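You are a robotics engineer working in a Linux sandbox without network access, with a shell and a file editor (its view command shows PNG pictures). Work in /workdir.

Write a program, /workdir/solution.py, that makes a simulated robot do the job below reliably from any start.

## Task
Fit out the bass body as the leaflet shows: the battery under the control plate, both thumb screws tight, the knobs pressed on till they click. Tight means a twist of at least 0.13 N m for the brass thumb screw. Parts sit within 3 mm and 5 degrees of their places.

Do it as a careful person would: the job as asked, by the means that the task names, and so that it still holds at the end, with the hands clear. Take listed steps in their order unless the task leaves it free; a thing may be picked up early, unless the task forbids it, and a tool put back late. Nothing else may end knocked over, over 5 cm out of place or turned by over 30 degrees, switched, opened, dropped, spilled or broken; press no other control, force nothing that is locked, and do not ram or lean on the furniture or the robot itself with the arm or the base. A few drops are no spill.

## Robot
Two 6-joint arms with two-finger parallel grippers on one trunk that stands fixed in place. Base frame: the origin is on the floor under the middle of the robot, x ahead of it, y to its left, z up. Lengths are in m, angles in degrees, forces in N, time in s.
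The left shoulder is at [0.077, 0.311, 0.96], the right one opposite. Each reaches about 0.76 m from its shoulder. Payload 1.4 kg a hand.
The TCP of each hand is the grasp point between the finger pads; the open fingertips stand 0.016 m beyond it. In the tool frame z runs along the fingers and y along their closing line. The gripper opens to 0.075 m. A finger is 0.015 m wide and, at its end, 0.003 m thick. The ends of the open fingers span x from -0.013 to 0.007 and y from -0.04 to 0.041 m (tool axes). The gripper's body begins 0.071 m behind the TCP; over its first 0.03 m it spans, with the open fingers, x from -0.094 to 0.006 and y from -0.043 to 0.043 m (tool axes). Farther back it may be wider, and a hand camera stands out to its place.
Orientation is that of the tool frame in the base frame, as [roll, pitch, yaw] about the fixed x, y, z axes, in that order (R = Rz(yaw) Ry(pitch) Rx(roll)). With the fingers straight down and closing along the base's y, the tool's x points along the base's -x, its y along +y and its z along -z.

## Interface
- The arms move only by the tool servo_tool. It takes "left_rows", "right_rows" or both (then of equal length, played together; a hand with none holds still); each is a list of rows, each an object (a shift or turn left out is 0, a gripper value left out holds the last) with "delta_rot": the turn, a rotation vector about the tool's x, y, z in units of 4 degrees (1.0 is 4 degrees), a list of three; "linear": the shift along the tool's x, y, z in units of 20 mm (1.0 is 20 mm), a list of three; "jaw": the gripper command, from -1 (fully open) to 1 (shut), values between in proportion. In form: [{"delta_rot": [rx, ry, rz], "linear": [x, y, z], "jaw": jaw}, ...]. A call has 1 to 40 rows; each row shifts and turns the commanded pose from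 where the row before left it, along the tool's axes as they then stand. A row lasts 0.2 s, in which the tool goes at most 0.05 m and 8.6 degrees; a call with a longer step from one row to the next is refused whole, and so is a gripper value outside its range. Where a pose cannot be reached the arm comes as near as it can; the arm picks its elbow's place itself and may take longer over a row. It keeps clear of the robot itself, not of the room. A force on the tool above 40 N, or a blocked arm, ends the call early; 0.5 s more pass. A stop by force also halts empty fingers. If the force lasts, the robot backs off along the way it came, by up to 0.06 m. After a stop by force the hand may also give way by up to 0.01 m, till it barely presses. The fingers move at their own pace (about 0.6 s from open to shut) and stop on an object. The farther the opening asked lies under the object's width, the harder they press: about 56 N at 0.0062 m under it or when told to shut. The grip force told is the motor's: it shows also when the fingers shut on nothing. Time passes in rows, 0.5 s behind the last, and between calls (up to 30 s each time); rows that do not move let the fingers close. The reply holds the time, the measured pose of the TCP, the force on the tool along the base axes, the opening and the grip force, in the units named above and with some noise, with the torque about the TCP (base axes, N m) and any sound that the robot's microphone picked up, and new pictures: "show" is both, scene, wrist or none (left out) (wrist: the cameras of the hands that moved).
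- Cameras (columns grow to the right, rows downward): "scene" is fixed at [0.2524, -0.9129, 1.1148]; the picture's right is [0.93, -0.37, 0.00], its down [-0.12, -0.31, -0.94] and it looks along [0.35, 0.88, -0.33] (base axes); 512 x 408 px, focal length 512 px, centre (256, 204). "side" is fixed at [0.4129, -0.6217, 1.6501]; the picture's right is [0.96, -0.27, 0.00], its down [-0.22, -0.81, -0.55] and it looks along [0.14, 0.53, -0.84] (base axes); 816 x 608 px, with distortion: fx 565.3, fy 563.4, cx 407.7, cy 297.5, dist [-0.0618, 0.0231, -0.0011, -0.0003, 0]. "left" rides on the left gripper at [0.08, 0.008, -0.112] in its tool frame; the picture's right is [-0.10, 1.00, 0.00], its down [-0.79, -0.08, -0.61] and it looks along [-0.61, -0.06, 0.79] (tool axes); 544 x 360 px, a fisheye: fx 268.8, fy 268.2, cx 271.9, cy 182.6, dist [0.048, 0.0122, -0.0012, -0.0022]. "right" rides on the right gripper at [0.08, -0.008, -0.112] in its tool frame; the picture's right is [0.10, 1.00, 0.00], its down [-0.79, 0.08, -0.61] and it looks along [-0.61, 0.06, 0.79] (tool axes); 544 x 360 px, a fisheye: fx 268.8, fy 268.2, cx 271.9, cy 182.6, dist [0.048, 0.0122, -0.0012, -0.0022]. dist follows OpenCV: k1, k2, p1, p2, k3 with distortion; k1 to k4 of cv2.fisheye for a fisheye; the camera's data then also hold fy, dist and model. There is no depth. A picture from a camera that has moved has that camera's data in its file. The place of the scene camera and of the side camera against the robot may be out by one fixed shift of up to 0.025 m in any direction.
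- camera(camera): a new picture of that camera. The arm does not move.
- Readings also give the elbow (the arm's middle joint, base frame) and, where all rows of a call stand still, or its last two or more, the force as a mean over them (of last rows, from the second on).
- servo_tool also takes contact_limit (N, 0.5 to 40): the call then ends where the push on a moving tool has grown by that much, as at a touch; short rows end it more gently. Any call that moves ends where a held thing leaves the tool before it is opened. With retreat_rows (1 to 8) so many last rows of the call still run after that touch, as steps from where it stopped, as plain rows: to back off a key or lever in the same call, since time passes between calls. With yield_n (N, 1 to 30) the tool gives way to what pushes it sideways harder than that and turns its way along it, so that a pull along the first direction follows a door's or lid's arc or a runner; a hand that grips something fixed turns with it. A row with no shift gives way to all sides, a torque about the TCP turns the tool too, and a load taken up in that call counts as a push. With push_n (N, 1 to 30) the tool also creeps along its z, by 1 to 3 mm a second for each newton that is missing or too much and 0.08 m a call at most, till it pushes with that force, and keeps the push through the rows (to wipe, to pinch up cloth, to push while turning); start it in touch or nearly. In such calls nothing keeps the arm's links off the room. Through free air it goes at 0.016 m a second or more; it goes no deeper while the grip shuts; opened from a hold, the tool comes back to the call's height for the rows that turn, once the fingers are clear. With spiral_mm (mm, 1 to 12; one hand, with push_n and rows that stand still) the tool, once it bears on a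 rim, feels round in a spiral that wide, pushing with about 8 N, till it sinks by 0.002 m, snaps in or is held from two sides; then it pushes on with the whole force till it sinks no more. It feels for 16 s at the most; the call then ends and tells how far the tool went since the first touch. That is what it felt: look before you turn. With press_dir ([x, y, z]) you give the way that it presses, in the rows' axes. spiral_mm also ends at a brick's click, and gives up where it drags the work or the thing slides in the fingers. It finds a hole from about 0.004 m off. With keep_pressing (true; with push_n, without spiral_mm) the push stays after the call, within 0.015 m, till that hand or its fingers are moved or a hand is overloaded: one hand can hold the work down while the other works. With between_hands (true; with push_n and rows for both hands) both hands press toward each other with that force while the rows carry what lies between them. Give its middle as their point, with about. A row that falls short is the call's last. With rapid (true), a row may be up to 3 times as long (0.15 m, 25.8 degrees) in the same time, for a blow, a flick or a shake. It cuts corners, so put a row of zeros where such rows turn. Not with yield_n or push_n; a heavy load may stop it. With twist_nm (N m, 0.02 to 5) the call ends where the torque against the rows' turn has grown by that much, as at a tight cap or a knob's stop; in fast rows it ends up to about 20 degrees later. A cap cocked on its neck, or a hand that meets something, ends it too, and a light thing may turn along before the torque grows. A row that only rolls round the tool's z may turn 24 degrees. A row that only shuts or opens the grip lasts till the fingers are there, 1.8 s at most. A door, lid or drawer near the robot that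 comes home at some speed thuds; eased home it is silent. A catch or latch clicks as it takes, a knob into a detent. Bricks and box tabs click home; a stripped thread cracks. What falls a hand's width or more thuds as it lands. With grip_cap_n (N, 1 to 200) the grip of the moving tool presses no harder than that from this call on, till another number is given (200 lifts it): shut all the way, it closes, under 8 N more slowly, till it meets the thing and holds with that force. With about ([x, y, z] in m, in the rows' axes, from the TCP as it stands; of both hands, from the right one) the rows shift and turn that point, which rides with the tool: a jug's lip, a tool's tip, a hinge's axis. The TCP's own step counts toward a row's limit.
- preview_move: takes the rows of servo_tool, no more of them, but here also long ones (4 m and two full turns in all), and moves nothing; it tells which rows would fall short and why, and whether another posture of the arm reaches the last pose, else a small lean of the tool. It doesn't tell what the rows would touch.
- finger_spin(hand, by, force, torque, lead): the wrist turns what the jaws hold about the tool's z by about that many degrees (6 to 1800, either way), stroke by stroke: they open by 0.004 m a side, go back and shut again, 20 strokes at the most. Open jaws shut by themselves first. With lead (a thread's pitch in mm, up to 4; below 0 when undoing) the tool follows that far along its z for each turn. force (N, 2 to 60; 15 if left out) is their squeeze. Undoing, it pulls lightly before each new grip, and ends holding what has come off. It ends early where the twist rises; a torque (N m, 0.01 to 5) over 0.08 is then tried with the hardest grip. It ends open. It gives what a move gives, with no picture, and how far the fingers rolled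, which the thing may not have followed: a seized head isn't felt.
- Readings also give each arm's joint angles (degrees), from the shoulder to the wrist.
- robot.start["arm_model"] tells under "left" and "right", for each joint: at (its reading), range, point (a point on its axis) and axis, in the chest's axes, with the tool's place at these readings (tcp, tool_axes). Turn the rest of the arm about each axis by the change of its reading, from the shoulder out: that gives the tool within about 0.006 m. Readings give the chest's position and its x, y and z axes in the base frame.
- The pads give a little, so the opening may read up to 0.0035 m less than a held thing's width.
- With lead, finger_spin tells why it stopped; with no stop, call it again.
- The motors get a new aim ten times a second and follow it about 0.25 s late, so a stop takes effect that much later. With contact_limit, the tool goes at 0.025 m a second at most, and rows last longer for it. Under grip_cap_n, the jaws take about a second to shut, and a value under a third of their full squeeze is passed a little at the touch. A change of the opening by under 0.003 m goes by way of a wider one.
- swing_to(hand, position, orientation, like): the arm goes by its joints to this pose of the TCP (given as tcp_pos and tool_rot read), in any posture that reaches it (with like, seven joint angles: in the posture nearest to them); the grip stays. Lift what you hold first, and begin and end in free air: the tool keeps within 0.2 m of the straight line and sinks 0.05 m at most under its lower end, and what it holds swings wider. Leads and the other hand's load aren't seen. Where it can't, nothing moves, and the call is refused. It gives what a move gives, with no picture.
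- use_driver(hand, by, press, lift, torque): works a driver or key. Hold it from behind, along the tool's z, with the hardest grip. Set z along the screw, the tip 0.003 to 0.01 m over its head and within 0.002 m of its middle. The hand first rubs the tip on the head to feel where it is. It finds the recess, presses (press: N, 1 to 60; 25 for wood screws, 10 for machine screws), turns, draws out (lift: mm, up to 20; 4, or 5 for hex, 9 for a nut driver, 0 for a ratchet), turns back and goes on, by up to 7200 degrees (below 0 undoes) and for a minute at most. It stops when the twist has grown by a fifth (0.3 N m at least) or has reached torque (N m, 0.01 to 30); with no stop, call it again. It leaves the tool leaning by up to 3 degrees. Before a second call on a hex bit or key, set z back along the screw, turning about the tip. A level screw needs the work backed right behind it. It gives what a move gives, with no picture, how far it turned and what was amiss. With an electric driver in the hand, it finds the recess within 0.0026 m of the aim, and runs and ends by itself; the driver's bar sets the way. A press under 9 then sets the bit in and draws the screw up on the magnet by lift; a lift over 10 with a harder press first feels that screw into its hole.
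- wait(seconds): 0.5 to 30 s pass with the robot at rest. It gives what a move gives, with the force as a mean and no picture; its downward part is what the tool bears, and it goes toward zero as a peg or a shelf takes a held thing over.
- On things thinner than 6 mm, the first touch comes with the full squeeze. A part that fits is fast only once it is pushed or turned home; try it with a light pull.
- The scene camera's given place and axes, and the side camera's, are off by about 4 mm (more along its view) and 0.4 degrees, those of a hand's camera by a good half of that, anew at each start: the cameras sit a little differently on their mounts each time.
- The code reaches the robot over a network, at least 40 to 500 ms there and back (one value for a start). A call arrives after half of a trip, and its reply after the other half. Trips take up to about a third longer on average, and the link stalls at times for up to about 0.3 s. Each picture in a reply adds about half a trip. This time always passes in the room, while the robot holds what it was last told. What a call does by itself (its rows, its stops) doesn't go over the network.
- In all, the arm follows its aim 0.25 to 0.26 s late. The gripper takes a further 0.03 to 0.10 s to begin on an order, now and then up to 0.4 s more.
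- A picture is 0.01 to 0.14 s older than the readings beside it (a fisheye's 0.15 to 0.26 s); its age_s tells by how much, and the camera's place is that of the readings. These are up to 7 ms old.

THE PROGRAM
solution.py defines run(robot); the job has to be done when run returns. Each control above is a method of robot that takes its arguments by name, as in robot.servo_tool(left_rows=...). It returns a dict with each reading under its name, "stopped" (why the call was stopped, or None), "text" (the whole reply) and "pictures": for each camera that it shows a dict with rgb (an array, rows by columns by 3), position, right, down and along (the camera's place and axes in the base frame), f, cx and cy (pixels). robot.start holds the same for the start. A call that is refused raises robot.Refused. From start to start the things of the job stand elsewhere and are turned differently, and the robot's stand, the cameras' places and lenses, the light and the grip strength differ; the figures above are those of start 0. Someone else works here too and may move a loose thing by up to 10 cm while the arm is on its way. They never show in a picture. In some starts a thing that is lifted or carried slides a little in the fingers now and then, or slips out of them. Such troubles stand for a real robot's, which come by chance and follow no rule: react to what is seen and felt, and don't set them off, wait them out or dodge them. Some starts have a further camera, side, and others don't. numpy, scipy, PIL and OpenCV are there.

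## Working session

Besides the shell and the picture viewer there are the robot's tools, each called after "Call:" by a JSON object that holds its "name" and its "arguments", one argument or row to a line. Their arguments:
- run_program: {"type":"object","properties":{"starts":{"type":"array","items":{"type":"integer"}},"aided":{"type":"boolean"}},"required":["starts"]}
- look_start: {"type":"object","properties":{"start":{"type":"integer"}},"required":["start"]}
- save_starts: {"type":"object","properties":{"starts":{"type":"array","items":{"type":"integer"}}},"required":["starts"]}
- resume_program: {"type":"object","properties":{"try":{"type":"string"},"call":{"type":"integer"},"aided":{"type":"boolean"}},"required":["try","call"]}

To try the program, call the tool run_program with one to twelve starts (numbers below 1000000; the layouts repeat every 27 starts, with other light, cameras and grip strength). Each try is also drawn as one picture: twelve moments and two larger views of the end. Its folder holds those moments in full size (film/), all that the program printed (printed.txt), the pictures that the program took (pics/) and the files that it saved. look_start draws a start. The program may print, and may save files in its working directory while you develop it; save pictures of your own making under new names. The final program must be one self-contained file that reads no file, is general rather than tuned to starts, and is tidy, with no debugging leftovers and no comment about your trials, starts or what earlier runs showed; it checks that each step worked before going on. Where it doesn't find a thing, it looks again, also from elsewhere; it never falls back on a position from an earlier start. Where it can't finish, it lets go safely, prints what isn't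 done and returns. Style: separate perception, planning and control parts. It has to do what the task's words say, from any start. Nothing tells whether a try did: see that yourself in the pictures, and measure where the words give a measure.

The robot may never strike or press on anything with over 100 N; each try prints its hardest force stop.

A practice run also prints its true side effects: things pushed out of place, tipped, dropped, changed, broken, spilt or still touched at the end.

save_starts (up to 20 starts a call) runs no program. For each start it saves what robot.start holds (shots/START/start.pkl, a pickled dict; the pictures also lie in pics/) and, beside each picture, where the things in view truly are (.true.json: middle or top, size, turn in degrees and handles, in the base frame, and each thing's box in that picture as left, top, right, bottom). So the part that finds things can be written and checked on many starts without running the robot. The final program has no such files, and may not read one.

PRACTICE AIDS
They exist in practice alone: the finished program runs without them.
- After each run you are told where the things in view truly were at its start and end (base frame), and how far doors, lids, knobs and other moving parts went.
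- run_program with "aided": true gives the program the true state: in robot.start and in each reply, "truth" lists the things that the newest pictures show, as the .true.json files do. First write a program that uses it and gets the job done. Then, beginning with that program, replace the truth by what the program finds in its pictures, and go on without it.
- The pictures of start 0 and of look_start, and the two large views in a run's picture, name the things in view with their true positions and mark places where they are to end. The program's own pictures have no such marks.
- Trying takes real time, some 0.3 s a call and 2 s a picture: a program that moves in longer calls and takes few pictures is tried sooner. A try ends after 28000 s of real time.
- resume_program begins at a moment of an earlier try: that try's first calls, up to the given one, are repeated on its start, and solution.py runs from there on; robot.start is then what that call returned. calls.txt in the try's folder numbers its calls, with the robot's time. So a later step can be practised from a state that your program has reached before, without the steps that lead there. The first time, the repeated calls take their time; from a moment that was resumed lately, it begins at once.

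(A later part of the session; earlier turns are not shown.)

```bash
cd /workdir; cat src/70_job.py src/65_skills.py
```

```text
# ======================================================================================================
# The job
# ======================================================================================================

class Lost(Exception):
    """A thing without which the job can't go on isn't to be found."""


class Job:
    # For the left hand: the point looked at, from the work area's middle; the camera's distance; its roll and tilt.
    SURVEY = [((-0.08, 0.0), 0.33, 0, 0), ((-0.11, 0.0), 0.25, -50, 0), ((-0.03, 0.15), 0.25, 40, 20),
              ((-0.03, 0.3), 0.3, 0, -15), ((-0.18, 0.3), 0.26, 60, -20), ((-0.23, 0.2), 0.27, 0, -15),
              ((0.16, 0.25), 0.27, 10, 25), ((0.04, 0.3), 0.25, -30, 25), ((-0.13, 0.45), 0.28, -40, -15)]
    NEEDS = {PLATE: BATTERY, SCREW: PLATE, KNOB: PLATE}
    SETBACKS_ALLOWED = 11       # for one seat

    def __init__(self, robot):
        self.world = World(robot.start)
        self.workers = {hand: Worker(robot, self.world, hand) for hand in HANDS}
        self.last_seen = {}

    def worker(self, hand):
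        """A hand's worker, with the other arm out of its way."""
        for other in self.workers.values():
            if other.hand != hand:
                other.park()
        return self.workers[hand]

    def nearest_hand(self, point):
        return min(HANDS, key=lambda hand: self.world.models[hand].span(point))

    def scan(self, hand, point, distance, roll, tilt, side):
        """Looks at a point of the table and notes the parts about it."""
        try:
            view = self.worker(hand).look_at((*point, TABLE + 0.02), distance, roll, tilt)
        except Setback as setback:
            print(f"a look was left out: {setback}")
            return
        if view and self.world.trays[hand].found:
            self.world.notice([view], side)

    def find_body(self, hand):
        """Looks down from high up for as long as the body is missing, and returns whether it has been found."""
        for offset in itertools.product((-0.11, -0.17, -0.03), (-0.05, -0.14, 0.05)):
            if self.world.body.missing:
                self.scan(hand, self.world.middle[:2] + offset, 0.33, 0, 0, hand)
        return not self.world.body.missing

    def survey(self, hand):
        """Finds the body and the hand's tray, calibrates the arm against them, and notes the parts."""
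        sign = 1 if hand == "left" else -1
        self.find_body(hand)
        for offset in ((0, 0), (0.07, -0.07), (-0.07, 0.07)):
            for point, distance, roll, tilt in self.SURVEY:
                place = self.world.middle[:2] + np.add(point, offset) * (1, sign)
                self.scan(hand, place, distance, sign * roll, tilt, hand)
            if self.find_body(hand) and self.world.trays[hand].found:
                return
        raise Lost(f"the {'body' if self.world.body.missing else hand + ' tray'} isn't to be found")

    def search(self, kind):
        """Looks over the table, from where such a part was last seen outward, until one turns up."""
        origin = self.last_seen.get(kind, self.world.trays[kind.side].pose)[:3, 3]
        points = self.world.middle + [(x, y, 0) for x in (-0.24, -0.05, 0.14) for y in np.arange(-0.48, 0.5, 0.16)]
        points = [origin] + sorted(points, key=lambda point: norm(point - origin))
        for roll, side in ((30, kind.side), (-50, None), (70, None)):
            for point in points:
                if self.world.loose(kind):
                    return
                if side in (None, self.nearest_hand(point)):
                    self.scan(self.nearest_hand(point), point[:2], 0.26 if side else 0.2, roll, -15, side)

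    def inspect(self, part):
        """Looks at a part closely from two sides, and returns it as it is found."""
        point, kind = part.pose[:3, 3], part.kind
        self.last_seen[kind] = part.pose
        worker = self.worker(self.nearest_hand(point))
        worker.take_aim()
        turn_about = 25 * np.sin(2.0 * len(self.world.mishaps))
        views = [view for roll, tilt in ((-25, -15), (20, 25))
                 if (view := worker.look_at(point, 0.175 + 0.5 * kind.radius, roll + turn_about, tilt))]
        found = self.world.examine(part, views, kind.side if worker.hand == kind.side and point[2] < BODY_TOP else None)
        if not found:
            self.world.mishaps.append(worker.pose)
            raise Setback("it isn't where it was seen")
        return found

    def make_room(self, part, seat):
        """Takes away the nearest other loose part, if one lies beside the seat that a part is meant for."""
        point = self.world.seat_pose(part.kind, seat)[:3, 3]
        others = {other: norm(other.pose[:3, 3] - point) for other in self.world.parts
                  if other.seat is None and other is not part and self.world.is_on_body(other)}
        if others:
            other, hand = self.inspect(min(others, key=others.get)), self.nearest_hand(point)
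            if transfer := Planner(self.world, other).pinch(other, hand):
                self.worker(hand).pick(other, transfer)
                self.worker(hand).set_down(transfer.target)

    def bring_home(self, part, seat):
        """Brings a part to a seat, setting it down on the way where it needs another grasp."""
        for _ in range(8):
            planner, hand = Planner(self.world, part), self.nearest_hand(part.pose[:3, 3])
            if np.isinf(planner.seat_cost(part.kind, seat)):
                self.make_room(part, seat)
                raise Setback("no grasp suits its seat")
            transfer = planner.transfer(part, seat)
            if not transfer and (drag := planner.drag(part, hand)):
                part.pose = shift(*self.worker(drag.hand).push(drag)) @ part.pose
                part = self.inspect(part)
                continue
            transfer = transfer or planner.pinch(part, hand)
            if not transfer:
                part.score -= 1
                raise Setback("no grasp brings it to its seat")
            worker = self.worker(transfer.hand)
            self.last_seen[part.kind] = part.pose
            worker.pick(part, transfer)
            if transfer.seat is not None:
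                return worker.insert(transfer)
            if not worker.set_down(transfer.target) or transfer.pinch or part.kind is SCREW:
                part = self.inspect(part)
        raise Setback("it needs too many grasps")

    def let_go(self):
        """After a setback: sets down what a hand still holds, and frees the fingers."""
        for worker in self.workers.values():
            if worker.part and worker.gap < worker.EMPTY:
                self.last_seen[worker.part.kind], worker.part = worker.pose, None
            for _ in range(3):
                if worker.part:
                    grasp, gap = invert(worker.hold), worker.gap + PICK_SPARE
                    place = Planner(self.world).place_for(worker.hand, worker.part, grasp, gap)
                    with contextlib.suppress(Setback):
                        worker.set_down(worker.part.pose if place is None else place)

    def fit_one(self, kind):
        """Fills the next seat.  A part that lies on the body is taken first, and one that couldn't be grasped last.
        Else far parts go to far seats, since the hand must lean alike at both."""
        seat, seats, model = next_seat(self.world, kind), self.world.free_seats(kind), self.world.models[kind.side]
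        parts = sorted(self.world.loose(kind), key=lambda part: -part.score)[:len(seats)]
        parts.sort(key=lambda part: -model.span(part.pose[:3, 3]))
        part = min(parts, key=lambda part: (-min(part.score, 0), not self.world.is_on_body(part),
                                            abs(parts.index(part) - seats.index(seat))))
        self.bring_home(self.inspect(part), seat)

    def fit_all(self, kind):
        setbacks = 0
        while self.world.free_seats(kind) and setbacks < self.SETBACKS_ALLOWED:
            self.search(kind)
            if not self.world.loose(kind):
                print(f"{kind.name}: none is to be found")
                return
            try:
                self.fit_one(kind)
                print(f"{kind.name}: fitted")
                setbacks = 0
            except Setback as setback:
                print(f"{kind.name}: {setback}")
                setbacks += 1
                self.let_go()
                if setbacks % 3 == 0 or self.world.body.missing:
                    self.survey(kind.side)

    def slide_body(self, goal):
        """Slides the body along its own x until it is abreast of a point, and returns whether it got there."""
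        for attempts_left in reversed(range(5)):
            distance = apply(invert(self.world.body.pose), goal)[0]
            push = attempts_left and abs(distance) > 0.02 and Planner(self.world).slide(distance)
            if not push:
                return abs(distance) < 0.03
            try:
                gone = self.worker(push.hand).push(push)
                with self.world.body_moving():
                    self.world.body.place[:2] += max(norm(gone) - POCKET_PLAY, 0) * unit(gone)[:2]
            except Setback as setback:
                print(f"body: {setback}")
            self.world.calibration.loosen(self.world.body, (3 * MM, 3 * MM, 1.5))
            for roll in (0, -30, 30):
                self.scan(push.hand, apply(self.world.body.pose, 0.04 * X)[:2], 0.3, roll, 0, push.hand)
            if self.world.body.missing:
                self.survey(push.hand)

    def run(self):
        for hand in HANDS[::-1]:
            self.survey(hand)
        origin = self.world.body.pose
        self.slide_body(apply(origin, pull_needed(self.world) * X))
        for kind in KINDS:
            if kind not in self.NEEDS or not self.world.free_seats(self.NEEDS[kind]):
                self.fit_all(kind)
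        if not self.slide_body(origin[:3, 3]):
            print("NOT DONE: the body isn't back in its place")


def run(robot):
    job = Job(robot)
    try:
        job.run()
    except (Lost, robot.Refused) as reason:
        print(f"The work ends early: {reason}")
        job.let_go()
    missing = [f"{len(seats)} x {kind.name}" for kind in KINDS if (seats := job.world.free_seats(kind))]
    print("NOT DONE: " + ", ".join(missing) if missing else "All parts are fitted.")
    for worker in job.workers.values():
        with contextlib.suppress(Setback):
            worker.park()


# ======================================================================================================
# Control: handling the parts
# ======================================================================================================

class Worker(Arm):
    """An arm with the skills that the job needs.  Each raises a Setback if it finds that it hasn't worked."""

    GENTLE_GRIP, FIRM_GRIP, FULL_GRIP = 6, 46, 200      # N
    EMPTY = 0.45 * MM       # the most that the gap reads with nothing in it
    RUBBING = 1.7           # N on a part that feels for its seat
    TIGHT = 0.16            # N m on a thumb screw
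    HARDEST_PUSH = 16       # N

    def park(self):
        side = np.sign(self.model.foot[1, 3])
        place = hand_pose((0.3, 0.5 * side, 0.93), 40 * side, 10)
        if gap_between(self.pose, place)[0] > 0.04:
            self.travel(place)

    def look_at(self, point, distance, roll=0.0, tilt=-15.0):
        """A view of a point, or None if the camera can't get there."""
        tool = Planner(self.world).viewpoint(self.hand, np.array(point), distance, roll, tilt)
        if tool is None:
            return None
        with self.heading_for(tool):
            self.travel(tool, FULL_GAP)
        return self.look()

    @contextlib.contextmanager
    def heading_for(self, tool):
        """Lets later plans shun a tool pose if something goes wrong on the way to it or at it."""
        try:
            yield
        except Setback:
            self.world.mishaps.append(tool)
            raise

    def pick(self, part, transfer):
        gap = Planner(self.world, part).opening(self.hand, part.pose @ transfer.grasp, transfer.width)
        with self.heading_for(part.pose @ transfer.grasp):
            self.travel(raised(part.pose @ transfer.grasp, APPROACH), gap)
            if not self.world.confirm(part, self.look()):
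                raise Setback("it is no longer where it was")
            try:
                self.part, self.hold = part, self.take_hold(part, transfer)
            except Setback:
                self.stay(gap)
                raise
        self.world.parts.remove(part)
        if transfer.pinch:
            self.stay(0.0, grip_cap_n=self.FULL_GRIP)
            self.world.doubt_fixtures()

    def take_hold(self, part, transfer):
        """Lowers the fingers round a part, shuts them and lifts it.  Returns its likely pose in the tool's frame."""
        missing = self.descend(part.pose @ transfer.grasp, APPROACH, 2 * MM, rounds=3)
        if norm(missing[:3]) > 5 * MM:
            raise Setback("the fingers didn't get down beside it")
        self.stay(0.0, grip_cap_n=self.GENTLE_GRIP)
        planned = invert(transfer.grasp)
        hold = nudge(planned, twist_between(planned, invert(self.pose) @ part.pose) * (1, 0, 1, 0, 1, 0))
        if not transfer.pinch:
            self.stay(0.0, grip_cap_n=self.FULL_GRIP)
        holds = transfer.pinch or transfer.width - 4.5 * MM < self.gap < max(transfer.width + 1.5 * MM, 13 * MM)
        if not (holds and self.lift_off()):
            raise Setback("the fingers didn't get hold of it")
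        return hold

    def lift_off(self):
        """Lifts the shut fingers a little, and returns whether they have come free with something between them."""
        start = self.pose
        if self.move(raised(start, APPROACH))[2] > APPROACH - 3 * MM:
            self.move(start)
            return False
        return self.gap > self.EMPTY

    def check_grip(self):
        if self.gap < self.EMPTY:
            raise Setback("it has slipped out of the fingers")

    def release(self):
        """Opens the fingers and draws them up from the part, which then belongs to the world again."""
        part, part.pose = self.part, self.pose @ self.hold
        self.move(self.pose)
        self.stay(Planner(self.world).opening(self.hand, raised(self.pose, 2 * MM), self.gap + 1.5 * MM))
        self.part = None
        self.world.parts.append(part)
        self.move(raised(self.pose, APPROACH + 5 * MM))

    def set_down(self, place):
        """Sets the held part down, and returns whether it came as far down as the place is."""
        part, goal = self.part, place @ invert(self.hold)
        with self.heading_for(goal):
            self.travel(raised(goal, APPROACH))
        self.check_grip()
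        self.descend(raised(goal, 4 * MM), APPROACH - 4 * MM, 3 * MM, rounds=1)
        self.move(raised(goal, -3 * MM), speed=0.02)
        self.release()
        x, y, z = part.pose[:3, 3]
        part.pose = make_pose(place[:3, :3], (x, y, place[2, 3]))
        return z < place[2, 3] + 5 * MM

    def push(self, push):
        """Makes a push, and returns the level way that the fingertips have gone."""
        with self.heading_for(push.tool):
            self.travel(raised(push.tool, APPROACH), 0.0)
            self.look()
            self.descend(raised(push.tool, 3 * MM), APPROACH, 2 * MM)
            self.world.doubt_fixtures()
            with contextlib.suppress(Setback):      # a push that is stopped has still gone a part of its way
                self.draw_along(raised(push.tool, -push.press), push.way)
            gone = apply(self.pose, FINGERTIPS) - apply(push.tool, FINGERTIPS)
            self.trim = np.zeros(6)
            self.move(shift(*gone - 3 * MM * unit(push.way)) @ raised(push.tool, 5 * MM))
            self.move(raised(self.pose, APPROACH + 5 * MM))
        return gone * (1, 1, 0)

    def draw_along(self, start, way):
        """Goes along a level way against a load, pushing the harder the longer the tool trails."""
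        force = np.zeros(3)
        for share in np.r_[np.linspace(0, 1, 2 + int(norm(way) / 0.012)), np.ones(8)]:
            goal = shift(*share * way) @ start
            self.press(goal, force)
            missing = (goal - self.pose)[:3, 3] * (1, 1, 0)
            if share == 1 and missing @ unit(way) < 5 * MM:
                return
            force = force + 80 * missing
            force = unit(force) * min(norm(force), self.HARDEST_PUSH)

    def sight_hold(self, expected):
        """Measures the held part's pose in the fingers.  Returned is the pose to expect next, which is another one
        only if the part has slid."""
        view, tool = self.look(), self.pose
        self.check_grip()
        if self.world.body.missing:
            raise Setback("the body isn't where it was")
        self.world.sight_plate(view)
        freedoms = [leeway_in_hand(tool, *spreads) for spreads in ((1, 0.7), (3, 0.7), (3, 5))]
        pose, slid = better_fit(self.part.kind, tool @ expected, [view], *freedoms)
        self.hold = invert(tool) @ pose
        return self.hold if slid else expected

    def insert(self, transfer):
        """Lowers the held part into its seat, trying ever farther round the middle until it goes in."""
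        part, kind, expected, pecks = self.part, self.part.kind, self.hold, Pecks(self.part.kind)
        in_seat = invert(self.world.seat_pose(kind, transfer.seat)) @ transfer.target
        clear = (kind.entry + 3.5) * MM
        hover = max(clear + 0.016, BODY_TOP + 0.015 - apply(transfer.target, kind.corners)[:, 2].min())
        with self.heading_for(transfer.target @ transfer.grasp):
            self.travel(raised(transfer.target @ invert(self.hold), hover))
            for offset in pecks.offsets():
                expected = self.sight_hold(expected)
                goal = shift(*offset) @ self.world.seat_pose(kind, transfer.seat) @ in_seat @ invert(self.hold)
                self.descend(raised(goal, clear), hover - clear, 0.9 * MM, above=3 * MM)
                self.clicked = False
                if any(pecks.went_in(offset, miss) or self.clicked for miss in self.feel_about(goal, kind.entry * MM)):
                    break
                self.move(raised(goal, hover + 4 * MM))
            else:
                raise Setback("it doesn't go into its seat")
        self.press_home(goal, until_click=kind is KNOB)
        self.release()
        if kind is not KNOB and not self.world.confirm_seat(part, transfer.seat, self.look()):
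            raise Setback("it doesn't sit in its seat")
        if kind is SCREW:
            self.tighten(part)
        part.seat = transfer.seat

    def bear_down(self, goal, force, path=STANDSTILL):
        """Presses down over a pose, at the height where the tool stands.  Returns where it then is from the pose."""
        self.press(raised(goal, (self.pose - goal)[2, 3]), -force * Z, path)
        return (self.pose - goal)[:3, 3]

    def feel_about(self, goal, entry):
        """Comes down on the rim that lies by entry above a pose, and then, while it stands there, rubs round in growing
        circles, of which the joints' friction passes on only a part.  Gives where the tool is after each of these."""
        self.move(raised(goal, entry - 6 * MM), speed=0.016)
        for path in [STANDSTILL] + [circle(diameter)[::2] for diameter in (9, 13, 17, 20)]:
            yield (miss := self.bear_down(goal, self.RUBBING, path))
            if norm(miss[:2]) > 5 * MM or miss[2] > entry + 4.5 * MM:
                return

    def press_home(self, goal, until_click):
        for force in (4, 7, 11, 16):
            self.bear_down(goal, force)
            if not until_click or self.clicked:
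                return
        raise Setback("it doesn't click")

    def tighten(self, screw):
        """Runs a thumb screw down until it is tight.  If the fingers lose its head, they look for it and go on."""
        self.world.doubt_fixtures()
        for _ in range(5):
            try:
                if self.run_down(screw):
                    return
                break
            except Setback as setback:
                print(f"{SCREW.name}: {setback}")
            self.world.mishaps.append(self.pose)
            self.stay(SCREW_GAP)
            view = self.look_at(screw.pose[:3, 3], 0.18)
            if view and not self.world.confirm(screw, view):
                break
        raise Setback("it doesn't come tight")

    def run_down(self, screw):
        """Turns a thumb screw stroke by stroke, and returns whether it has come tight.  The pads then slip on its head,
        which limits the twist.  A first stroke in the air tells what the joints' friction adds to the reading."""
        stroke = Planner(self.world, screw).stroke(self.hand, screw.pose[:3, 3] + 7 * MM * Z)
        if stroke is None:
            raise Setback("the hand can't turn it")
        over, tight = raised(stroke, STROKE_LIFT + 4 * MM), 0
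        self.travel(over[0], SCREW_GAP)
        idle = np.mean(list(self.twists_along(over)))
        for _ in range(0, 6500, STROKE_STEP * (len(stroke) - 1)):
            self.follow(over[::-1])
            self.grip_head(stroke[0])
            for twist in self.twists_along(raised(stroke, -3 * MM)):
                tight = tight + 1 if twist > idle + self.TIGHT else 0
                if tight == 3:
                    break
            with contextlib.suppress(Setback):      # wound up by the twist, the wrist may be told short of its pose
                self.stay(SCREW_GAP)
            self.move(min(over, key=lambda pose: gap_between(pose, self.pose)[1]))
            if tight == 3:
                return True
        return False

    def twists_along(self, stroke):
        """Follows a stroke in short legs, and gives the torque about the vertical after each."""
        for leg in np.array_split(stroke[1:], round(len(stroke) / 3.4)):
            self.follow(leg)
            yield self.reply[f"{self.hand}_wrist_torque"][2]

    def grip_head(self, tool):
        for _ in range(3):
            self.descend(tool, STROKE_LIFT, 2.5 * MM, above=2.5 * MM)
            self.stay(0.0, grip_cap_n=self.FIRM_GRIP)
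            if abs(self.gap - 0.019) < 3 * MM:
                return
            self.stay(SCREW_GAP)
            self.move(raised(tool, STROKE_LIFT + 4 * MM))
        raise Setback("the fingers don't find its head")
```

```bash
cd /workdir; cat src/45_world.py
```

```text
# ======================================================================================================
# Perception: what is known of the world
# ======================================================================================================

def read_tool(reply, hand):
    return make_pose(Rotation.from_euler("xyz", reply[f"{hand}_tool_rot"], degrees=True).as_matrix(),
                     reply[f"{hand}_tcp_pos"])


def read_camera(picture):
    axes = Rotation.from_matrix(np.c_[picture["right"], picture["down"], picture["along"]])
    return make_pose(axes.as_matrix(), picture["position"])


class World:
    MAP = Grid(0.002)

    def __init__(self, start):
        self.models = {hand: ArmModel(hand) for hand in HANDS}
        self.body, self.trays = Body(), {"left": Tray(1, 265.7, 165.1), "right": Tray(-1, 306, 185.1, TRAY_BLOCKS)}
        self.calibration = Calibration(self.models, [self.body, *self.trays.values()])
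        self.mounts, self.greys, self.parts, self.mishaps = {}, {}, [], []
        self.bare = np.zeros(self.MAP.shape, bool)      # where the ground has been seen to be bare
        self.middle = np.array([0.53, 0.0, TABLE])      # of the work area; it is put under the body once that is seen
        for hand in HANDS:
            picture = start["pictures"][hand]
            nominal = invert(read_tool(start, hand)) @ read_camera(picture)
            self.mounts[hand] = measure_mount(View(picture, nominal), FULL_GAP)

    def loose(self, kind):
        return [part for part in self.parts if part.kind is kind and part.seat is None]

    def seated(self, kind):
        return [part for part in self.parts if part.kind is kind and part.seat is not None]

    def free_seats(self, kind):
        """The farthest comes first."""
        free = set(range(len(kind.seats))) - {part.seat for part in self.seated(kind)}
        return sorted(free, key=lambda seat: -self.models[kind.side].span(self.seat_pose(kind, seat)[:3, 3]))

    def seat_pose(self, kind, seat):
        """Where a part belongs; the screws and the knobs go by the plate as it was last seen."""
        pose = self.body.pose @ shift(*(MM * np.array(kind.seats[seat])))
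        for plate in self.seated(PLATE) if kind in (SCREW, KNOB) else ():
            pose = plate.pose @ invert(self.seat_pose(PLATE, 0)) @ pose
        return pose

    def is_on_body(self, part):
        return self.MAP.look_up(self.MAP.mask([apply(self.body.pose, BODY_OUTLINE)]), part.pose[:3, 3]) > 0

    def work_area(self):
        return self.MAP.mask([self.middle + WORK_AREA]) > 0

    def heights(self, parts=()):
        """A map of the heights of the furniture, the body and these parts."""
        loops = []
        for tray in self.trays.values():
            loops += [apply(tray.pose, loop) for loop in tray.relief if tray.found]
        if self.body.found:
            loops += [apply(self.body.pose, loop) for loop in [BODY_OUTLINE] + BODY_RELIEF]
            loops += [self.middle + loop for loop in BACKDROP]
        heights = np.full(self.MAP.shape, TABLE if self.body.found else BODY_TOP + 0.02, np.float32)
        for loop in loops:
            self.MAP.fill(heights, loop, loop[0, 2])
        for part in parts:
            for piece in part.pieces:
                outline = silhouette(piece, piece[0] + 10 * Z)
                heights = np.maximum(heights, self.MAP.fill(np.zeros_like(heights), outline, piece[:, 2].max()))
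        return heights

    def take_in(self, hand, picture, joints, gap, load=()):
        """Calibrates an arm by its camera's picture, and returns the view.  load: the pieces that the hand holds."""
        tool = self.models[hand].true_pose(joints)
        view = View(picture, tool @ self.mounts[hand])
        robot = [apply(tool, piece) for piece in both_fingers(FINGER, gap) + [FINGER_RAIL]]
        view.clear &= ~view.paint([silhouette(piece, view.eye) for piece in robot], 3)
        if view.eye[2] > SLAB_TOP[0, 2]:
            view.clear &= ~view.paint([subdivide(SLAB_TOP - depth * Z, 8) for depth in (0, 0.025, 0.05)], 3)
        pieces = [apply(tool, piece) for piece in load] + [piece for part in self.parts for piece in part.pieces]
        clear = view.clear & ~view.paint([silhouette(piece, view.eye) for piece in pieces], 2)
        newcomer = next((fixture for fixture in (self.body, self.trays[hand]) if not fixture.found), None)
        with self.body_moving():
            self.calibration.update(view, hand, joints, self.mounts[hand], clear, newcomer)
        if newcomer is self.body and self.body.found:
            self.middle = np.r_[apply(self.body.pose, BODY_MIDDLE)[:2], TABLE]
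        if self.body.found:
            view.body = view.paint([apply(self.body.pose, BODY_OUTLINE) - depth * Z for depth in (0.005, 0.02)])
            view.body &= ~view.paint([apply(self.body.pose, CAVITY)])
        self.read_colours(hand, view)
        return view

    @contextlib.contextmanager
    def body_moving(self):
        """Takes the seated parts along with a change of the body's place."""
        before = self.body.pose
        yield
        for part in self.parts:
            if part.seat is not None:
                part.pose = self.body.pose @ invert(before) @ part.pose

    def read_colours(self, hand, view):
        """Gives a view its maps of colours, and a mask of where bare table or felt would be seen."""
        table = view.paint([subdivide(self.middle + TABLE_TOP, 6)], 3)
        body = view.paint([apply(self.body.pose, BODY_OUTLINE) - depth * Z for depth in (0.003, 0.02, 0.038)], 2)
        wood, felt = np.zeros_like(table), np.zeros_like(table)
        for tray in self.trays.values():
            if tray.found:
                low, high = (view.paint([apply(tray.pose, tray.inside) + z * Z]) for z in (Tray.FELT, Tray.RIM))
                felt |= cv2.erode(low & high, disc(1))
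                wood |= view.paint([apply(tray.pose, tray.outside) + z * Z for z in (0, Tray.RIM)], 1) & ~felt
                wood |= view.paint([apply(tray.pose, top * (1, 1, z)) for top in tray.blocks for z in (0.4, 0.7, 1)], 1)
        view.ground = view.clear & table & ~body & ~wood
        bare = view.ground & ~felt
        if bare.sum() > 8000 or hand not in self.greys:
            self.greys[hand] = np.median(view.rgb[bare > 0 if bare.any() else view.clear > 0], 0)
        view.colours = colour_maps(view.rgb, self.greys[hand], bare, view.ground & felt)
        if not self.seated(PLATE):
            view.colours["black"][view.paint([apply(self.body.pose, CAVITY)], 2) > 0] = 0

    def notice(self, views, side, expected=()):
        """Brings the loose parts and the bare ground up to date with the last of some views.  It looks at the ground
        on one side of the body for the kinds that are laid out there, or, with no side, everywhere for all kinds."""
        view, heights = views[-1], self.heights()
        ground = view.on_level(np.dstack(np.indices(view.clear.shape)[::-1]), TABLE)
        region = np.uint8(norm(ground - view.eye) < 0.42)
        plain = region & view.ground & (view.colours["plain"] > 127)
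        self.bare |= sample(plain, view.project(self.MAP.at_height(TABLE)), cv2.INTER_NEAREST) > 0
        if side:
            region &= (ground[..., 1] - self.body.place[1]) * (1 if side == "left" else -1) > -0.04
        else:
            top = cv2.erode(np.uint8(np.abs(heights - BODY_TOP) < MM), disc(3))
            top = self.MAP.look_up(top, view.on_level(np.dstack(np.indices(view.clear.shape)[::-1]), BODY_TOP))
            view.ground |= top & view.clear
            view.colours["plain"] |= 255 * top

        def level_at(pixel):
            if view.body[tuple(np.int32(pixel[::-1]))]:
                return BODY_TOP
            return min(self.MAP.look_up(heights, view.on_level(pixel, TABLE + 0.013)), TABLE + Tray.FELT)

        def belied(part):
            pixel = view.project(part.pose[None, None, :3, 3])
            in_view, score = likeness(part.kind, fit_part(part.kind, part.pose, [view], leeway(2, 0.5, 1, 4)), view)
            return sample(region & view.ground, pixel, cv2.INTER_NEAREST).any() and in_view > 0.85 and score < 0.35

        kinds = [kind for kind in KINDS if side in (None, kind.side) and self.free_seats(kind)]
        found, work_area = coloured_parts(kinds, views, level_at, region), self.work_area()
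        if PLATE in kinds:
            found.append(best_part(plate_guesses(view, region & self.MAP.look_up(work_area, ground)), views))
        found += [best_part([(part.kind, part.pose)], views) for part in expected]
        for part in found:
            part.score -= 0.2 * (not self.MAP.look_up(work_area, part.pose[:3, 3]))
        found = [part for part in found if part.score > SURE_ENOUGH]
        for part in found:
            part.score -= 0.6 * norm(part.pose[:3, 3] - view.eye)
        self.parts = [old for old in self.parts if old.seat is not None or old.kind not in kinds or not belied(old)]
        for part in found:
            self.admit(part)

    def admit(self, part):
        """Notes a part that has been seen, unless a likelier one is known in its place."""
        underneath = self.seated(BATTERY) + self.seated(PLATE)
        rivals = [old for old in self.parts
                  if old not in underneath and (part.overlaps(old) or part.kind is old.kind is PLATE)]
        if all(old.seat is None and part.score > old.score - 0.05 * (old.kind is part.kind) for old in rivals):
            self.parts = [old for old in self.parts if old not in rivals] + [part]

    def examine(self, part, views, side):
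        """Finds a loose part anew in some close views, and returns it as it is found there; or None."""
        kind, point = part.kind, part.pose[:3, 3]

        def successor():
            return next((new for new in self.loose(kind) if norm(new.pose[:3, 3] - point) < kind.radius + 0.01), None)

        self.parts.remove(part)
        for first in range(len(views)):
            self.notice(views[first:] + views[:first], side, [part])
        found = successor()
        if kind is PLATE or not views:
            return found
        if found:
            found.pose, _ = better_fit(kind, found.pose, views, leeway(1, 0.5, 0.5, 2), leeway(2, 3, 9, 3))
        if not found or self.is_on_body(found):
            leaning = leaning_part(found or part, views)
            if leaning.score > (appraise(kind, found.pose, views) + 0.02 if found else SURE_ENOUGH):
                self.admit(leaning)
        return successor()

    def confirm(self, part, view):
        """Corrects a loose part's pose by a close view.  Returns whether it is still there."""
        pose = fit_part(part.kind, part.pose, [view], leeway(1.6, 0.5, 0.5, 2.5))
        in_view, score = likeness(part.kind, pose, view)
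        if score > STILL_THERE:
            part.pose = pose
        return score > STILL_THERE or not in_view

    def confirm_seat(self, part, seat, view):
        """Corrects the pose of a part let go in a seat.  Returns whether it sits there, the right way round."""
        kind, home = part.kind, self.seat_pose(part.kind, seat)
        pose, strayed = better_fit(kind, home, [view], leeway(0.9, 0.7, 1, 1.5), leeway(3, 3, 8, 5))
        in_view, score = likeness(kind, pose, view)
        if kind.period == 360 and likeness(kind, pose @ turn(Z, 180), view)[1] > score + CLEARLY:
            pose, strayed = pose @ turn(Z, 180), True
        elif in_view and score < STILL_THERE:
            return False
        part.pose = pose if strayed else home
        return not strayed

    def doubt_fixtures(self):
        """Allows for the body or a tray having been pushed a little."""
        self.calibration.loosen(self.body, (1.5 * MM, 1.5 * MM, 0.5))
        for tray in self.trays.values():
            self.calibration.loosen(tray, (3 * MM, 3 * MM, 1.0))

    def sight_plate(self, view):
        """Corrects the pose of the plate, which has some play in its seat, unless the view only grazes it."""
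        for plate in self.seated(PLATE):
            if unit(view.eye - plate.pose[:3, 3])[2] > 0.4:
                freedoms = leeway(1.2, 0.01, 0.01, 0.5), leeway(4, 0.01, 0.01, 2)
                plate.pose, _ = better_fit(PLATE, self.seat_pose(PLATE, 0), [view], *freedoms)
```

```bash
cd /workdir; cat src/40_parts_seen.py; cat src/15_shapes.py | sed -n 1,74p
```

```text
# ======================================================================================================
# Perception: the parts
# ======================================================================================================

SURE_ENOUGH, STILL_THERE = 0.66, 0.5        # how like a part a picture must be to find it, and to keep it
CLEARLY = 0.2                               # how much more like it at another pose, to take that one


def behind(faces, points, eye):
    """Whether a convex piece, given by its faces, hides each point from the eye."""
    depth, rate = points @ faces[:, :3].T + faces[:, 3] + 0.3 * MM, (eye - points) @ faces[:, :3].T
    crossing = -depth / np.where(rate == 0, 1e-12, rate)
    return np.where(rate < 0, crossing, 0).max(1) < np.where(rate < 0, 1, crossing).min(1)


def part_lines(kind, pose, eye):
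    """The contours of a part that this eye can see: the outline of its main piece, and its details."""
    eye = apply(invert(pose), eye)
    spacing = max(norm(eye) / 100, kind.radius / 20)
    loops = [silhouette(piece, eye) for piece in kind.pieces] + kind.marks
    outline, *details = [trace(loop, spacing, 6) for loop in loops]
    details = np.vstack([outline[:0]] + details)
    return carry_contour(pose, outline), carry_contour(pose, details[~behind(kind.faces, details[:, :3], eye)])


def fit_part(kind, guess, views, freedom):
    """The pose that lays a part's lines on the edges in some views.  Each row of freedom is a twist by which the
    guess may well be out."""
    def observe(values, reach):
        pose, profiles, all_rates = nudge(guess, values @ freedom), [], []
        for view in views:
            contour = np.vstack(part_lines(kind, pose, view.eye))
            seen, strength, rates = view.edges(contour, reach, view.clear)
            profiles.append(strength)
            all_rates.append(twist_rates(contour[seen, :3], rates, pose[:3, 3]) @ freedom.T)
        return np.vstack(profiles), np.vstack(all_rates)

    return nudge(guess, align(observe, len(freedom))[0] @ freedom)


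def leeway(level, height, tilt, yaw):
    """The freedom of a part that stands on something, from spreads in mm and degrees."""
    return np.diag(np.r_[MM * np.array([level, level, height]), np.radians([tilt, tilt, yaw])])


def ramp(values, zero, one):
    return np.clip((values - zero) / (one - zero), 0, 1)


def local_median(values, mask):
    coarse = np.uint8(np.clip(128 + 100 * values * mask, 0, 255))[::4, ::4]
    return cv2.resize(np.float32(cv2.medianBlur(coarse, 31)), values.shape[::-1]) / 100 - 1.28


def colour_maps(rgb, grey, table, felt):
    """How well each pixel has each colour, from 0 to 255.  grey is the table's colour; table and felt are masks."""
    red, green, blue = cv2.split(np.log((cv2.GaussianBlur(rgb, (0, 0), 0.7) + 6) / (grey + 6)))
    warm, purple, yellow = red - blue, red + blue - 2 * green, green - blue
    light = green - felt * (np.median(green[felt > 0]) if felt.any() else 0)
    light -= local_median(light, table | felt)
    tint, deep = yellow - local_median(yellow, table), purple - 0.3 * warm
    deep -= np.median(deep[felt > 0]) if felt.sum() > 500 else 0.05
    dark = light - 1.2 * felt * np.clip(warm + 0.3, -0.1, 0.25)
    tests = {"brass": [(-purple - np.maximum(0.6 * warm - 0.25, 0.16), -0.04, 0.04), (yellow, 0.22, 0.34)],
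             "cream": [(tint + 0.15 * light, 0.03, 0.11), (warm, 0.55, 0.42), (purple, 0.0, -0.04)],
             "rosewood": [(purple + 0.25 * warm, 0.05, 0.13), (abs(warm - 0.48), 0.43, 0.28), (light, 0.1, -0.25)],
             "blue": [(deep, 0.09, 0.2), (warm, -0.15, -0.35)],
             "black": [(dark, -0.45, -0.9), (abs(warm), 0.55, 0.4), (yellow, 0.25, 0.15)],
             "plain": [(abs(warm + 0.1), 0.65, 0.5), (abs(purple), 0.2, 0.1), (light, -1.1, -0.7)]}
    return {name: np.uint8(255 * np.prod([ramp(*test) for test in tests[name]], 0)) for name in tests}


def edge_support(view, contour):
    """How much of a contour is in view, and how much of that lies on edges; both from 0 to 1."""
    if not len(contour):
        return 0.0, 0.0
    seen, strength, _ = view.edges(contour, 2, view.clear)
    offsets, weights = edge_peaks(strength)
    return seen.mean(), np.minimum(2 * weights * (np.abs(offsets) < 1.0), 1).max(1).sum() / max(len(weights), 1)


def shows_patch(kind, pose, view):
    return kind.patch is not None and apply(invert(pose), view.eye)[2] > kind.patch[0, 2]


def likeness(kind, pose, view):
    """How much of a part at this pose would be in view, and how like it the picture is there (1 is perfect)."""
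    outline, details = part_lines(kind, pose, view.eye)
    (in_view, on_edge), (details_in_view, details_on_edge) = edge_support(view, outline), edge_support(view, details)
    if in_view < 0.3:
        return 0.0, 0.0
    detail = 0.25 * details_in_view * min(len(details) / 8, 1) * (details_on_edge - 0.3)
    visible = view.clear & ~(view.body * (pose[2, 3] < BODY_TOP - 5 * MM))

    def share(colour, mask):
        return cv2.mean(view.colours[colour], mask & visible)[0] / 255

    inside = view.paint([outline[:, :3]])
    ring = cv2.dilate(inside, disc(5)) - cv2.dilate(inside, disc(2))
    inside = cv2.erode(inside, disc(1))
    if shows_patch(kind, pose, view):
        patch, other_end = (view.paint([apply(pose @ turn(Z, yaw), kind.patch)]) & inside for yaw in (0, 180))
        detail += 0.3 * (share(kind.colour, other_end) - share(kind.colour, patch))
        inside -= patch
    coloured = details_on_edge if kind is PLATE else share(kind.colour, inside) - share(kind.colour, ring & view.ground)
    cluttered = 1 - share("plain", ring & view.ground) if (ring & view.ground).any() else 0.0
    return in_view, 0.5 * on_edge + 0.5 * coloured - 0.3 * cluttered + detail


def appraise(kind, pose, views):
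    """The likeness over several views; a part that stands upright is thought a little likelier."""
    in_view, scores = np.transpose([likeness(kind, pose, view) for view in views])
    return in_view @ scores / max(in_view.sum(), 0.85) - (0.04 if kind is SCREW else 0.12) * (tilt_of(pose) > 12)


def cover_blob(kind, poses, view, feature, pixel):
    """Tries a part's silhouettes near a pixel.  Returned are the sum of feature under the best, and its pose."""
    loops = [view.project(silhouette(apply(pose, kind.pieces[0]), view.eye)) - pixel for pose in poses]
    half = int(min(np.abs(np.vstack(loops)).max(), 150)) + 2
    window = cv2.getRectSubPix(feature, (4 * half + 1, 4 * half + 1), pixel.tolist())
    matches = []
    for pose, loop in zip(poses, loops):
        template = cv2.fillPoly(np.zeros((2 * half + 1,) * 2, np.float32), [np.int32((loop + half) * 8)], 1, shift=3)
        if shows_patch(kind, pose, view):
            cv2.fillPoly(template, [np.int32((view.project(apply(pose, kind.patch)) - pixel + half) * 8)], -1, shift=3)
        matches.append(cv2.minMaxLoc(cv2.matchTemplate(window, template, cv2.TM_CCORR))[1::2])
    best = matches.index(max(matches))
    before, after = view.on_level(np.array([pixel, pixel + matches[best][1] - half]), poses[best][2, 3])
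    return matches[best][0], shift(*(after - before)) @ poses[best]


def guesses_at(kinds, view, feature, pixel, level):
    """The kinds and rough poses of parts on a level that would account for a blob of colour at a pixel."""
    guesses = []
    for kind in kinds:
        for rest in (UPRIGHT, *kind.rests):
            poses = kind.resting(rest, 15 if kind.radius < 0.02 else 10)
            middles = apply(poses, kind.pieces[0]).mean(1)
            poses[:, :3, 3] += view.on_level(pixel, level + middles[0, 2]) - middles
            cover, pose = cover_blob(kind, poses, view, feature, pixel)
            guesses.append((cover, kind, pose))
            if len(poses) > 18:
                turned_round = poses[np.argmin(dot(poses[:, 0, :3], pose[0, :3]))]
                guesses.append((cover, kind, cover_blob(kind, [turned_round], view, feature, pixel)[1]))
    best = max(guess[0] for guess in guesses)
    return [(kind, pose) for cover, kind, pose in guesses if cover > (0.75 if tilt_of(pose) > 1 else 0.3) * best]


def plate_guesses(view, region):
    """Rough poses of the control plate, which mirrors the room and so is known by its outline alone."""
    def doubled_slopes(image):
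        across, down = (np.atleast_3d(cv2.Sobel(image, cv2.CV_32F, *order)) for order in ((1, 0), (0, 1)))
        slopes = np.dstack([(across ** 2 - down ** 2).sum(2), (2 * across * down).sum(2)])
        return slopes / (norm(slopes)[..., None] + 0.3)

    grid, small = Grid(0.002, (0.1, -0.7), (0.95, 0.7)), Grid(0.002, (-0.09, -0.09), (0.091, 0.091))
    level = TABLE + 0.02
    pixels = view.project(grid.at_height(level))
    slopes = doubled_slopes(np.log(sample(view.rgb, pixels) + 10))
    slopes *= cv2.erode(sample(view.clear & region & ~view.body, pixels, cv2.INTER_NEAREST), disc(1))[..., None]
    yaws, guesses = range(0, 180, 3), []
    masks = [small.mask([apply(turn(Z, yaw), silhouette(PLATE.pieces[0], 10 * Z))]) for yaw in yaws]
    shapes = [doubled_slopes(cv2.GaussianBlur(np.float32(mask), (0, 0), 0.8)) for mask in masks]
    matches = np.array([cv2.matchTemplate(slopes, shape, cv2.TM_CCORR) for shape in shapes])
    for _ in range(5):
        number, row, column = np.unravel_index(np.argmax(matches), matches.shape)
        guesses.append((PLATE, level_pose(*(grid.xy[row, column] - small.low), level + 2 * MM, yaws[number])))
        matches[:, max(row - 25, 0):row + 25, max(column - 25, 0):column + 25] = -np.inf
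    return guesses


@dataclass(eq=False)
class Part:
    kind: Kind
    pose: np.ndarray
    score: float = 0.0
    seat: int = None

    @property
    def pieces(self):
        return [apply(self.pose, piece) for piece in self.kind.pieces]

    def overlaps(self, other):
        """Whether two parts would take up the same room, seen from above."""
        outlines = [cv2.convexHull(np.float32(part.pieces[0][:, :2] / MM)) for part in (self, other)]
        return cv2.intersectConvexConvex(*outlines)[0] > 0.3 * min(map(cv2.contourArea, outlines))


def best_part(guesses, views):
    """Fits guesses from the last of some views, and returns the part that all of them bear out best."""
    parts = []
    for kind, guess in guesses:
        freedom = leeway(1.2, 0.5, 0.5, 6)
        if kind is PLATE:
            freedom = np.vstack([leeway(2, 0.5, 2.5, 1.5), np.r_[0.006 * unit(guess[:3, 3] - views[-1].eye), 0, 0, 0]])
        pose = fit_part(kind, guess, views, freedom)
        parts.append(Part(kind, pose, appraise(kind, pose, views)))
    return max(parts, key=lambda part: part.score, default=None)


def leaning_part(part, views):
    """Fits anew a part that may have come to lean in any direction."""
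    frames = shift(*part.pieces[0].mean(0)) @ turn(Z, np.arange(0, 360, 60))
    guesses = frames @ turn(Y, 20) @ invert(frames) @ part.pose
    return best_part([(part.kind, fit_part(part.kind, guess, views, leeway(3, 2, 7, 4))) for guess in guesses], views)


def better_fit(kind, pose, views, *freedoms):
    """Fits a part with ever more freedom, and takes more only where that is clearly better.  Returned are its pose
    and whether more than the first was needed."""
    fits = [fit_part(kind, pose, views, freedom) for freedom in freedoms]
    scores = np.mean([[likeness(kind, fit, view)[1] for fit in fits] for view in views], 0)
    best = np.argmax(scores - CLEARLY * np.arange(len(fits)))
    return fits[best], best > 0


def leeway_in_hand(tool, slide, swivel):
    """The freedom of a part between the pads, which hold it across their faces, from spreads in mm and degrees."""
    across = tool[:3, 1]
    shifts = MM * np.array([slide * unit(np.cross(across, Z)), 0.6 * slide * Z, 0.6 * across])
    turns = np.radians([swivel * across, (0.3 + 0.4 * slide) * Z])
    return np.r_[np.pad(shifts, ((0, 0), (0, 3))), np.pad(turns, ((0, 0), (3, 0)))]


def coloured_parts(kinds, views, level_at, region):
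    """The parts that show by their colour in a region of the last view.  level_at: the ground's height at a pixel."""
    view, parts = views[-1], []
    for colour, shares in view.colours.items():
        alike = [kind for kind in kinds if kind.colour == colour]
        blobs = cv2.morphologyEx((shares > 127) & view.ground & region, cv2.MORPH_OPEN, disc(2))
        feature = np.float32(shares / 127 - 0.9)
        feature = np.where(view.ground, feature, np.minimum(feature, 0.2) * view.clear)
        for _ in range(10 * bool(alike)):
            count, labels, stats, middles = cv2.connectedComponentsWithStats(blobs)
            sizes = stats[1:, 4] * (norm(view.on_level(middles[1:], TABLE) - view.eye) / view.focal[0]) ** 2
            sizes[sizes > 12 * max(kind.radius for kind in alike) ** 2] = 0
            if count < 2 or sizes.max() < 0.35 * min(kind.radius for kind in alike) ** 2:
                break
            blob = 1 + np.argmax(sizes)
            part = best_part(guesses_at(alike, view, feature, middles[blob], level_at(middles[blob])), views)
            spent = labels == blob
            if part and part.score > SURE_ENOUGH:
                parts.append(part)
                spent = view.paint([silhouette(apply(part.pose, part.kind.corners), view.eye)], 3) > 0
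                feature[spent] = -0.3
            blobs[spent] = 0
    return parts


# ======================================================================================================
# The shapes of the things (the figures given to the makers of shapes are in millimetres)
# ======================================================================================================

TABLE, BODY_TOP = 0.720, 0.762


def oblong(length, width, z=0.0, x=0.0, y=0.0, radius=0.0):
    """A level rectangle with rounded corners, counterclockwise."""
    arc = np.radians(np.linspace(0, 90, 2 + int(min(radius, 6)))) if radius else np.zeros(1)
    return MM * np.array([(x + sx * (length / 2 - radius) + radius * np.cos(angle),
                           y + sy * (width / 2 - radius) + radius * np.sin(angle), z)
                          for corner, (sx, sy) in enumerate(((1, 1), (-1, 1), (-1, -1), (1, -1)))
                          for angle in arc + corner * np.pi / 2])


def circle(diameter, z=0.0, x=0.0, y=0.0):
    angles = np.radians(np.arange(0, 360, 15 if diameter > 8 else 30))
    return MM * (np.c_[np.cos(angles), np.sin(angles), 0 * angles] * diameter / 2 + (x, y, z))


def block(length, width, low, high, x=0.0, y=0.0, radius=0.0):
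    return np.vstack([oblong(length, width, z, x, y, radius) for z in (low, high)])


def cylinder(diameter, low, high, x=0.0, y=0.0):
    return np.vstack([circle(diameter, z, x, y) for z in (low, high)])


# The body's frame: on its top face in the middle of the long pocket, with x toward the neck.
BODY_OUTLINE = MM * np.array([(x, y, 0) for x, y in (
    (-140, 0), (-138, -60), (-131, -105), (-115, -141), (-90, -163), (-59, -169), (-28, -161), (5, -142), (42, -119),
    (84, -107), (139, -116), (193, -128), (228, -124), (248, -112), (246, -95), (215, -83), (190, -70), (181, -52),
    (192, -38), (230, -40), (240, 18), (258, 52), (290, 72), (340, 80), (374, 92), (372, 108), (340, 124), (280, 136),
    (220, 131), (165, 116), (129, 110), (89, 119), (30, 146), (-10, 157), (-45, 158), (-88, 148), (-118, 126),
    (-135, 85))])
CAVITY_X, CAVITY_Y, SCREW_SPAN, SHAFT_PITCH = -23.0, -83.85, 73.6, 37.7
POCKETS = [oblong(20.9, 94.65), oblong(28.85, 55.75, 0, 91.7, 21), oblong(28.85, 55.75, 0, 124.25, -20.95)]
CAVITY = oblong(114.85, 39.1, 0, CAVITY_X, CAVITY_Y)
NECK_POCKET = oblong(52, 62, 0, 198, -0.5)
BRIDGE = oblong(60, 91, 0, -75.7, 0)
BODY_RELIEF = [CAVITY - 28 * MM * Z, BRIDGE + 7.2 * MM * Z, oblong(6, 91, 14, -103), circle(3, 8, 39.7, 84.4),
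               circle(3, 8, 83.3, 84.4)] + [rim - 12 * MM * Z for rim in POCKETS + [NECK_POCKET]]
BODY_MIDDLE = MM * np.array([119, -5, 0])
PULL_POINT, PUSH_POINT = MM * np.array([(127, -10, -9), (184, -2, -9)])     # for sliding it toward its neck, and back
POCKET_PLAY = 0.011         # how far the fingertips go from there before the body follows
TRAY_BLOCKS = [oblong(27, 80, 17, -49), oblong(35, 8, 8, 113, -40), oblong(35, 8, 8, 113, 40)]

# From the table under the body's middle: the table's top, the part of it that holds no other goods, and the leaflet
# and the wall that stand behind it.
TABLE_TOP = oblong(650, 1200, 0, -15, radius=100)
WORK_AREA = MM * np.array([(x, side * y, 0) for side in (1, -1)
                           for x, y in ((230, 340), (90, 560), (-220, 560), (-295, 460))[::side]])
BACKDROP = [oblong(300, 400, 250, 425), oblong(300, 1600, 500, 550)]

# The robot's own slab, which carries the arms and overhangs the table: its top, and the corners of a box around it.
SLAB_TOP = oblong(245, 900, 893, 42.5)
SLAB_LOW, SLAB_HIGH = np.array([(-0.08, -0.45, 0.8), (0.173, 0.45, 0.895)])

# A finger in the tool's frame, with y counted from its pad: the outer edge on the camera's side, the pad's
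# far edge and the tip, as the hand's camera sees them.
FINGER_LINES = [MM * np.array(line) for line in (
    [(7.5, 2.6, 10.3), (7.5, 6.5, -12.7), (7.5, 9.6, -20.7), (7.5, 22.2, -50.7), (7.5, 22.5, -62.7)],
    [(-10, 0, 9.4), (-22, 0, -6.7), (-36, 0, -28.9)],
    [(7.5, 0.5, 12.7), (7.5, 1.9, 12.7)])]
FINGER = MM * np.array([(7.5, 0, 13), (7.5, 2.5, 13), (5, 0, 16), (5, 2.5, 16), (-7, 0, 16), (-7, 2.5, 16),
                        (7.5, 22.5, -51), (7.5, 22.5, -71), (7.5, 0, -71), (-65, 0, -71), (-65, 22.5, -71)])
FINGER_RAIL = block(68, 86, -85, -66, x=-26)


def both_fingers(points, gap):
    return [(points + gap / 2 * Y) * (1, side, 1) for side in (1, -1)]
```

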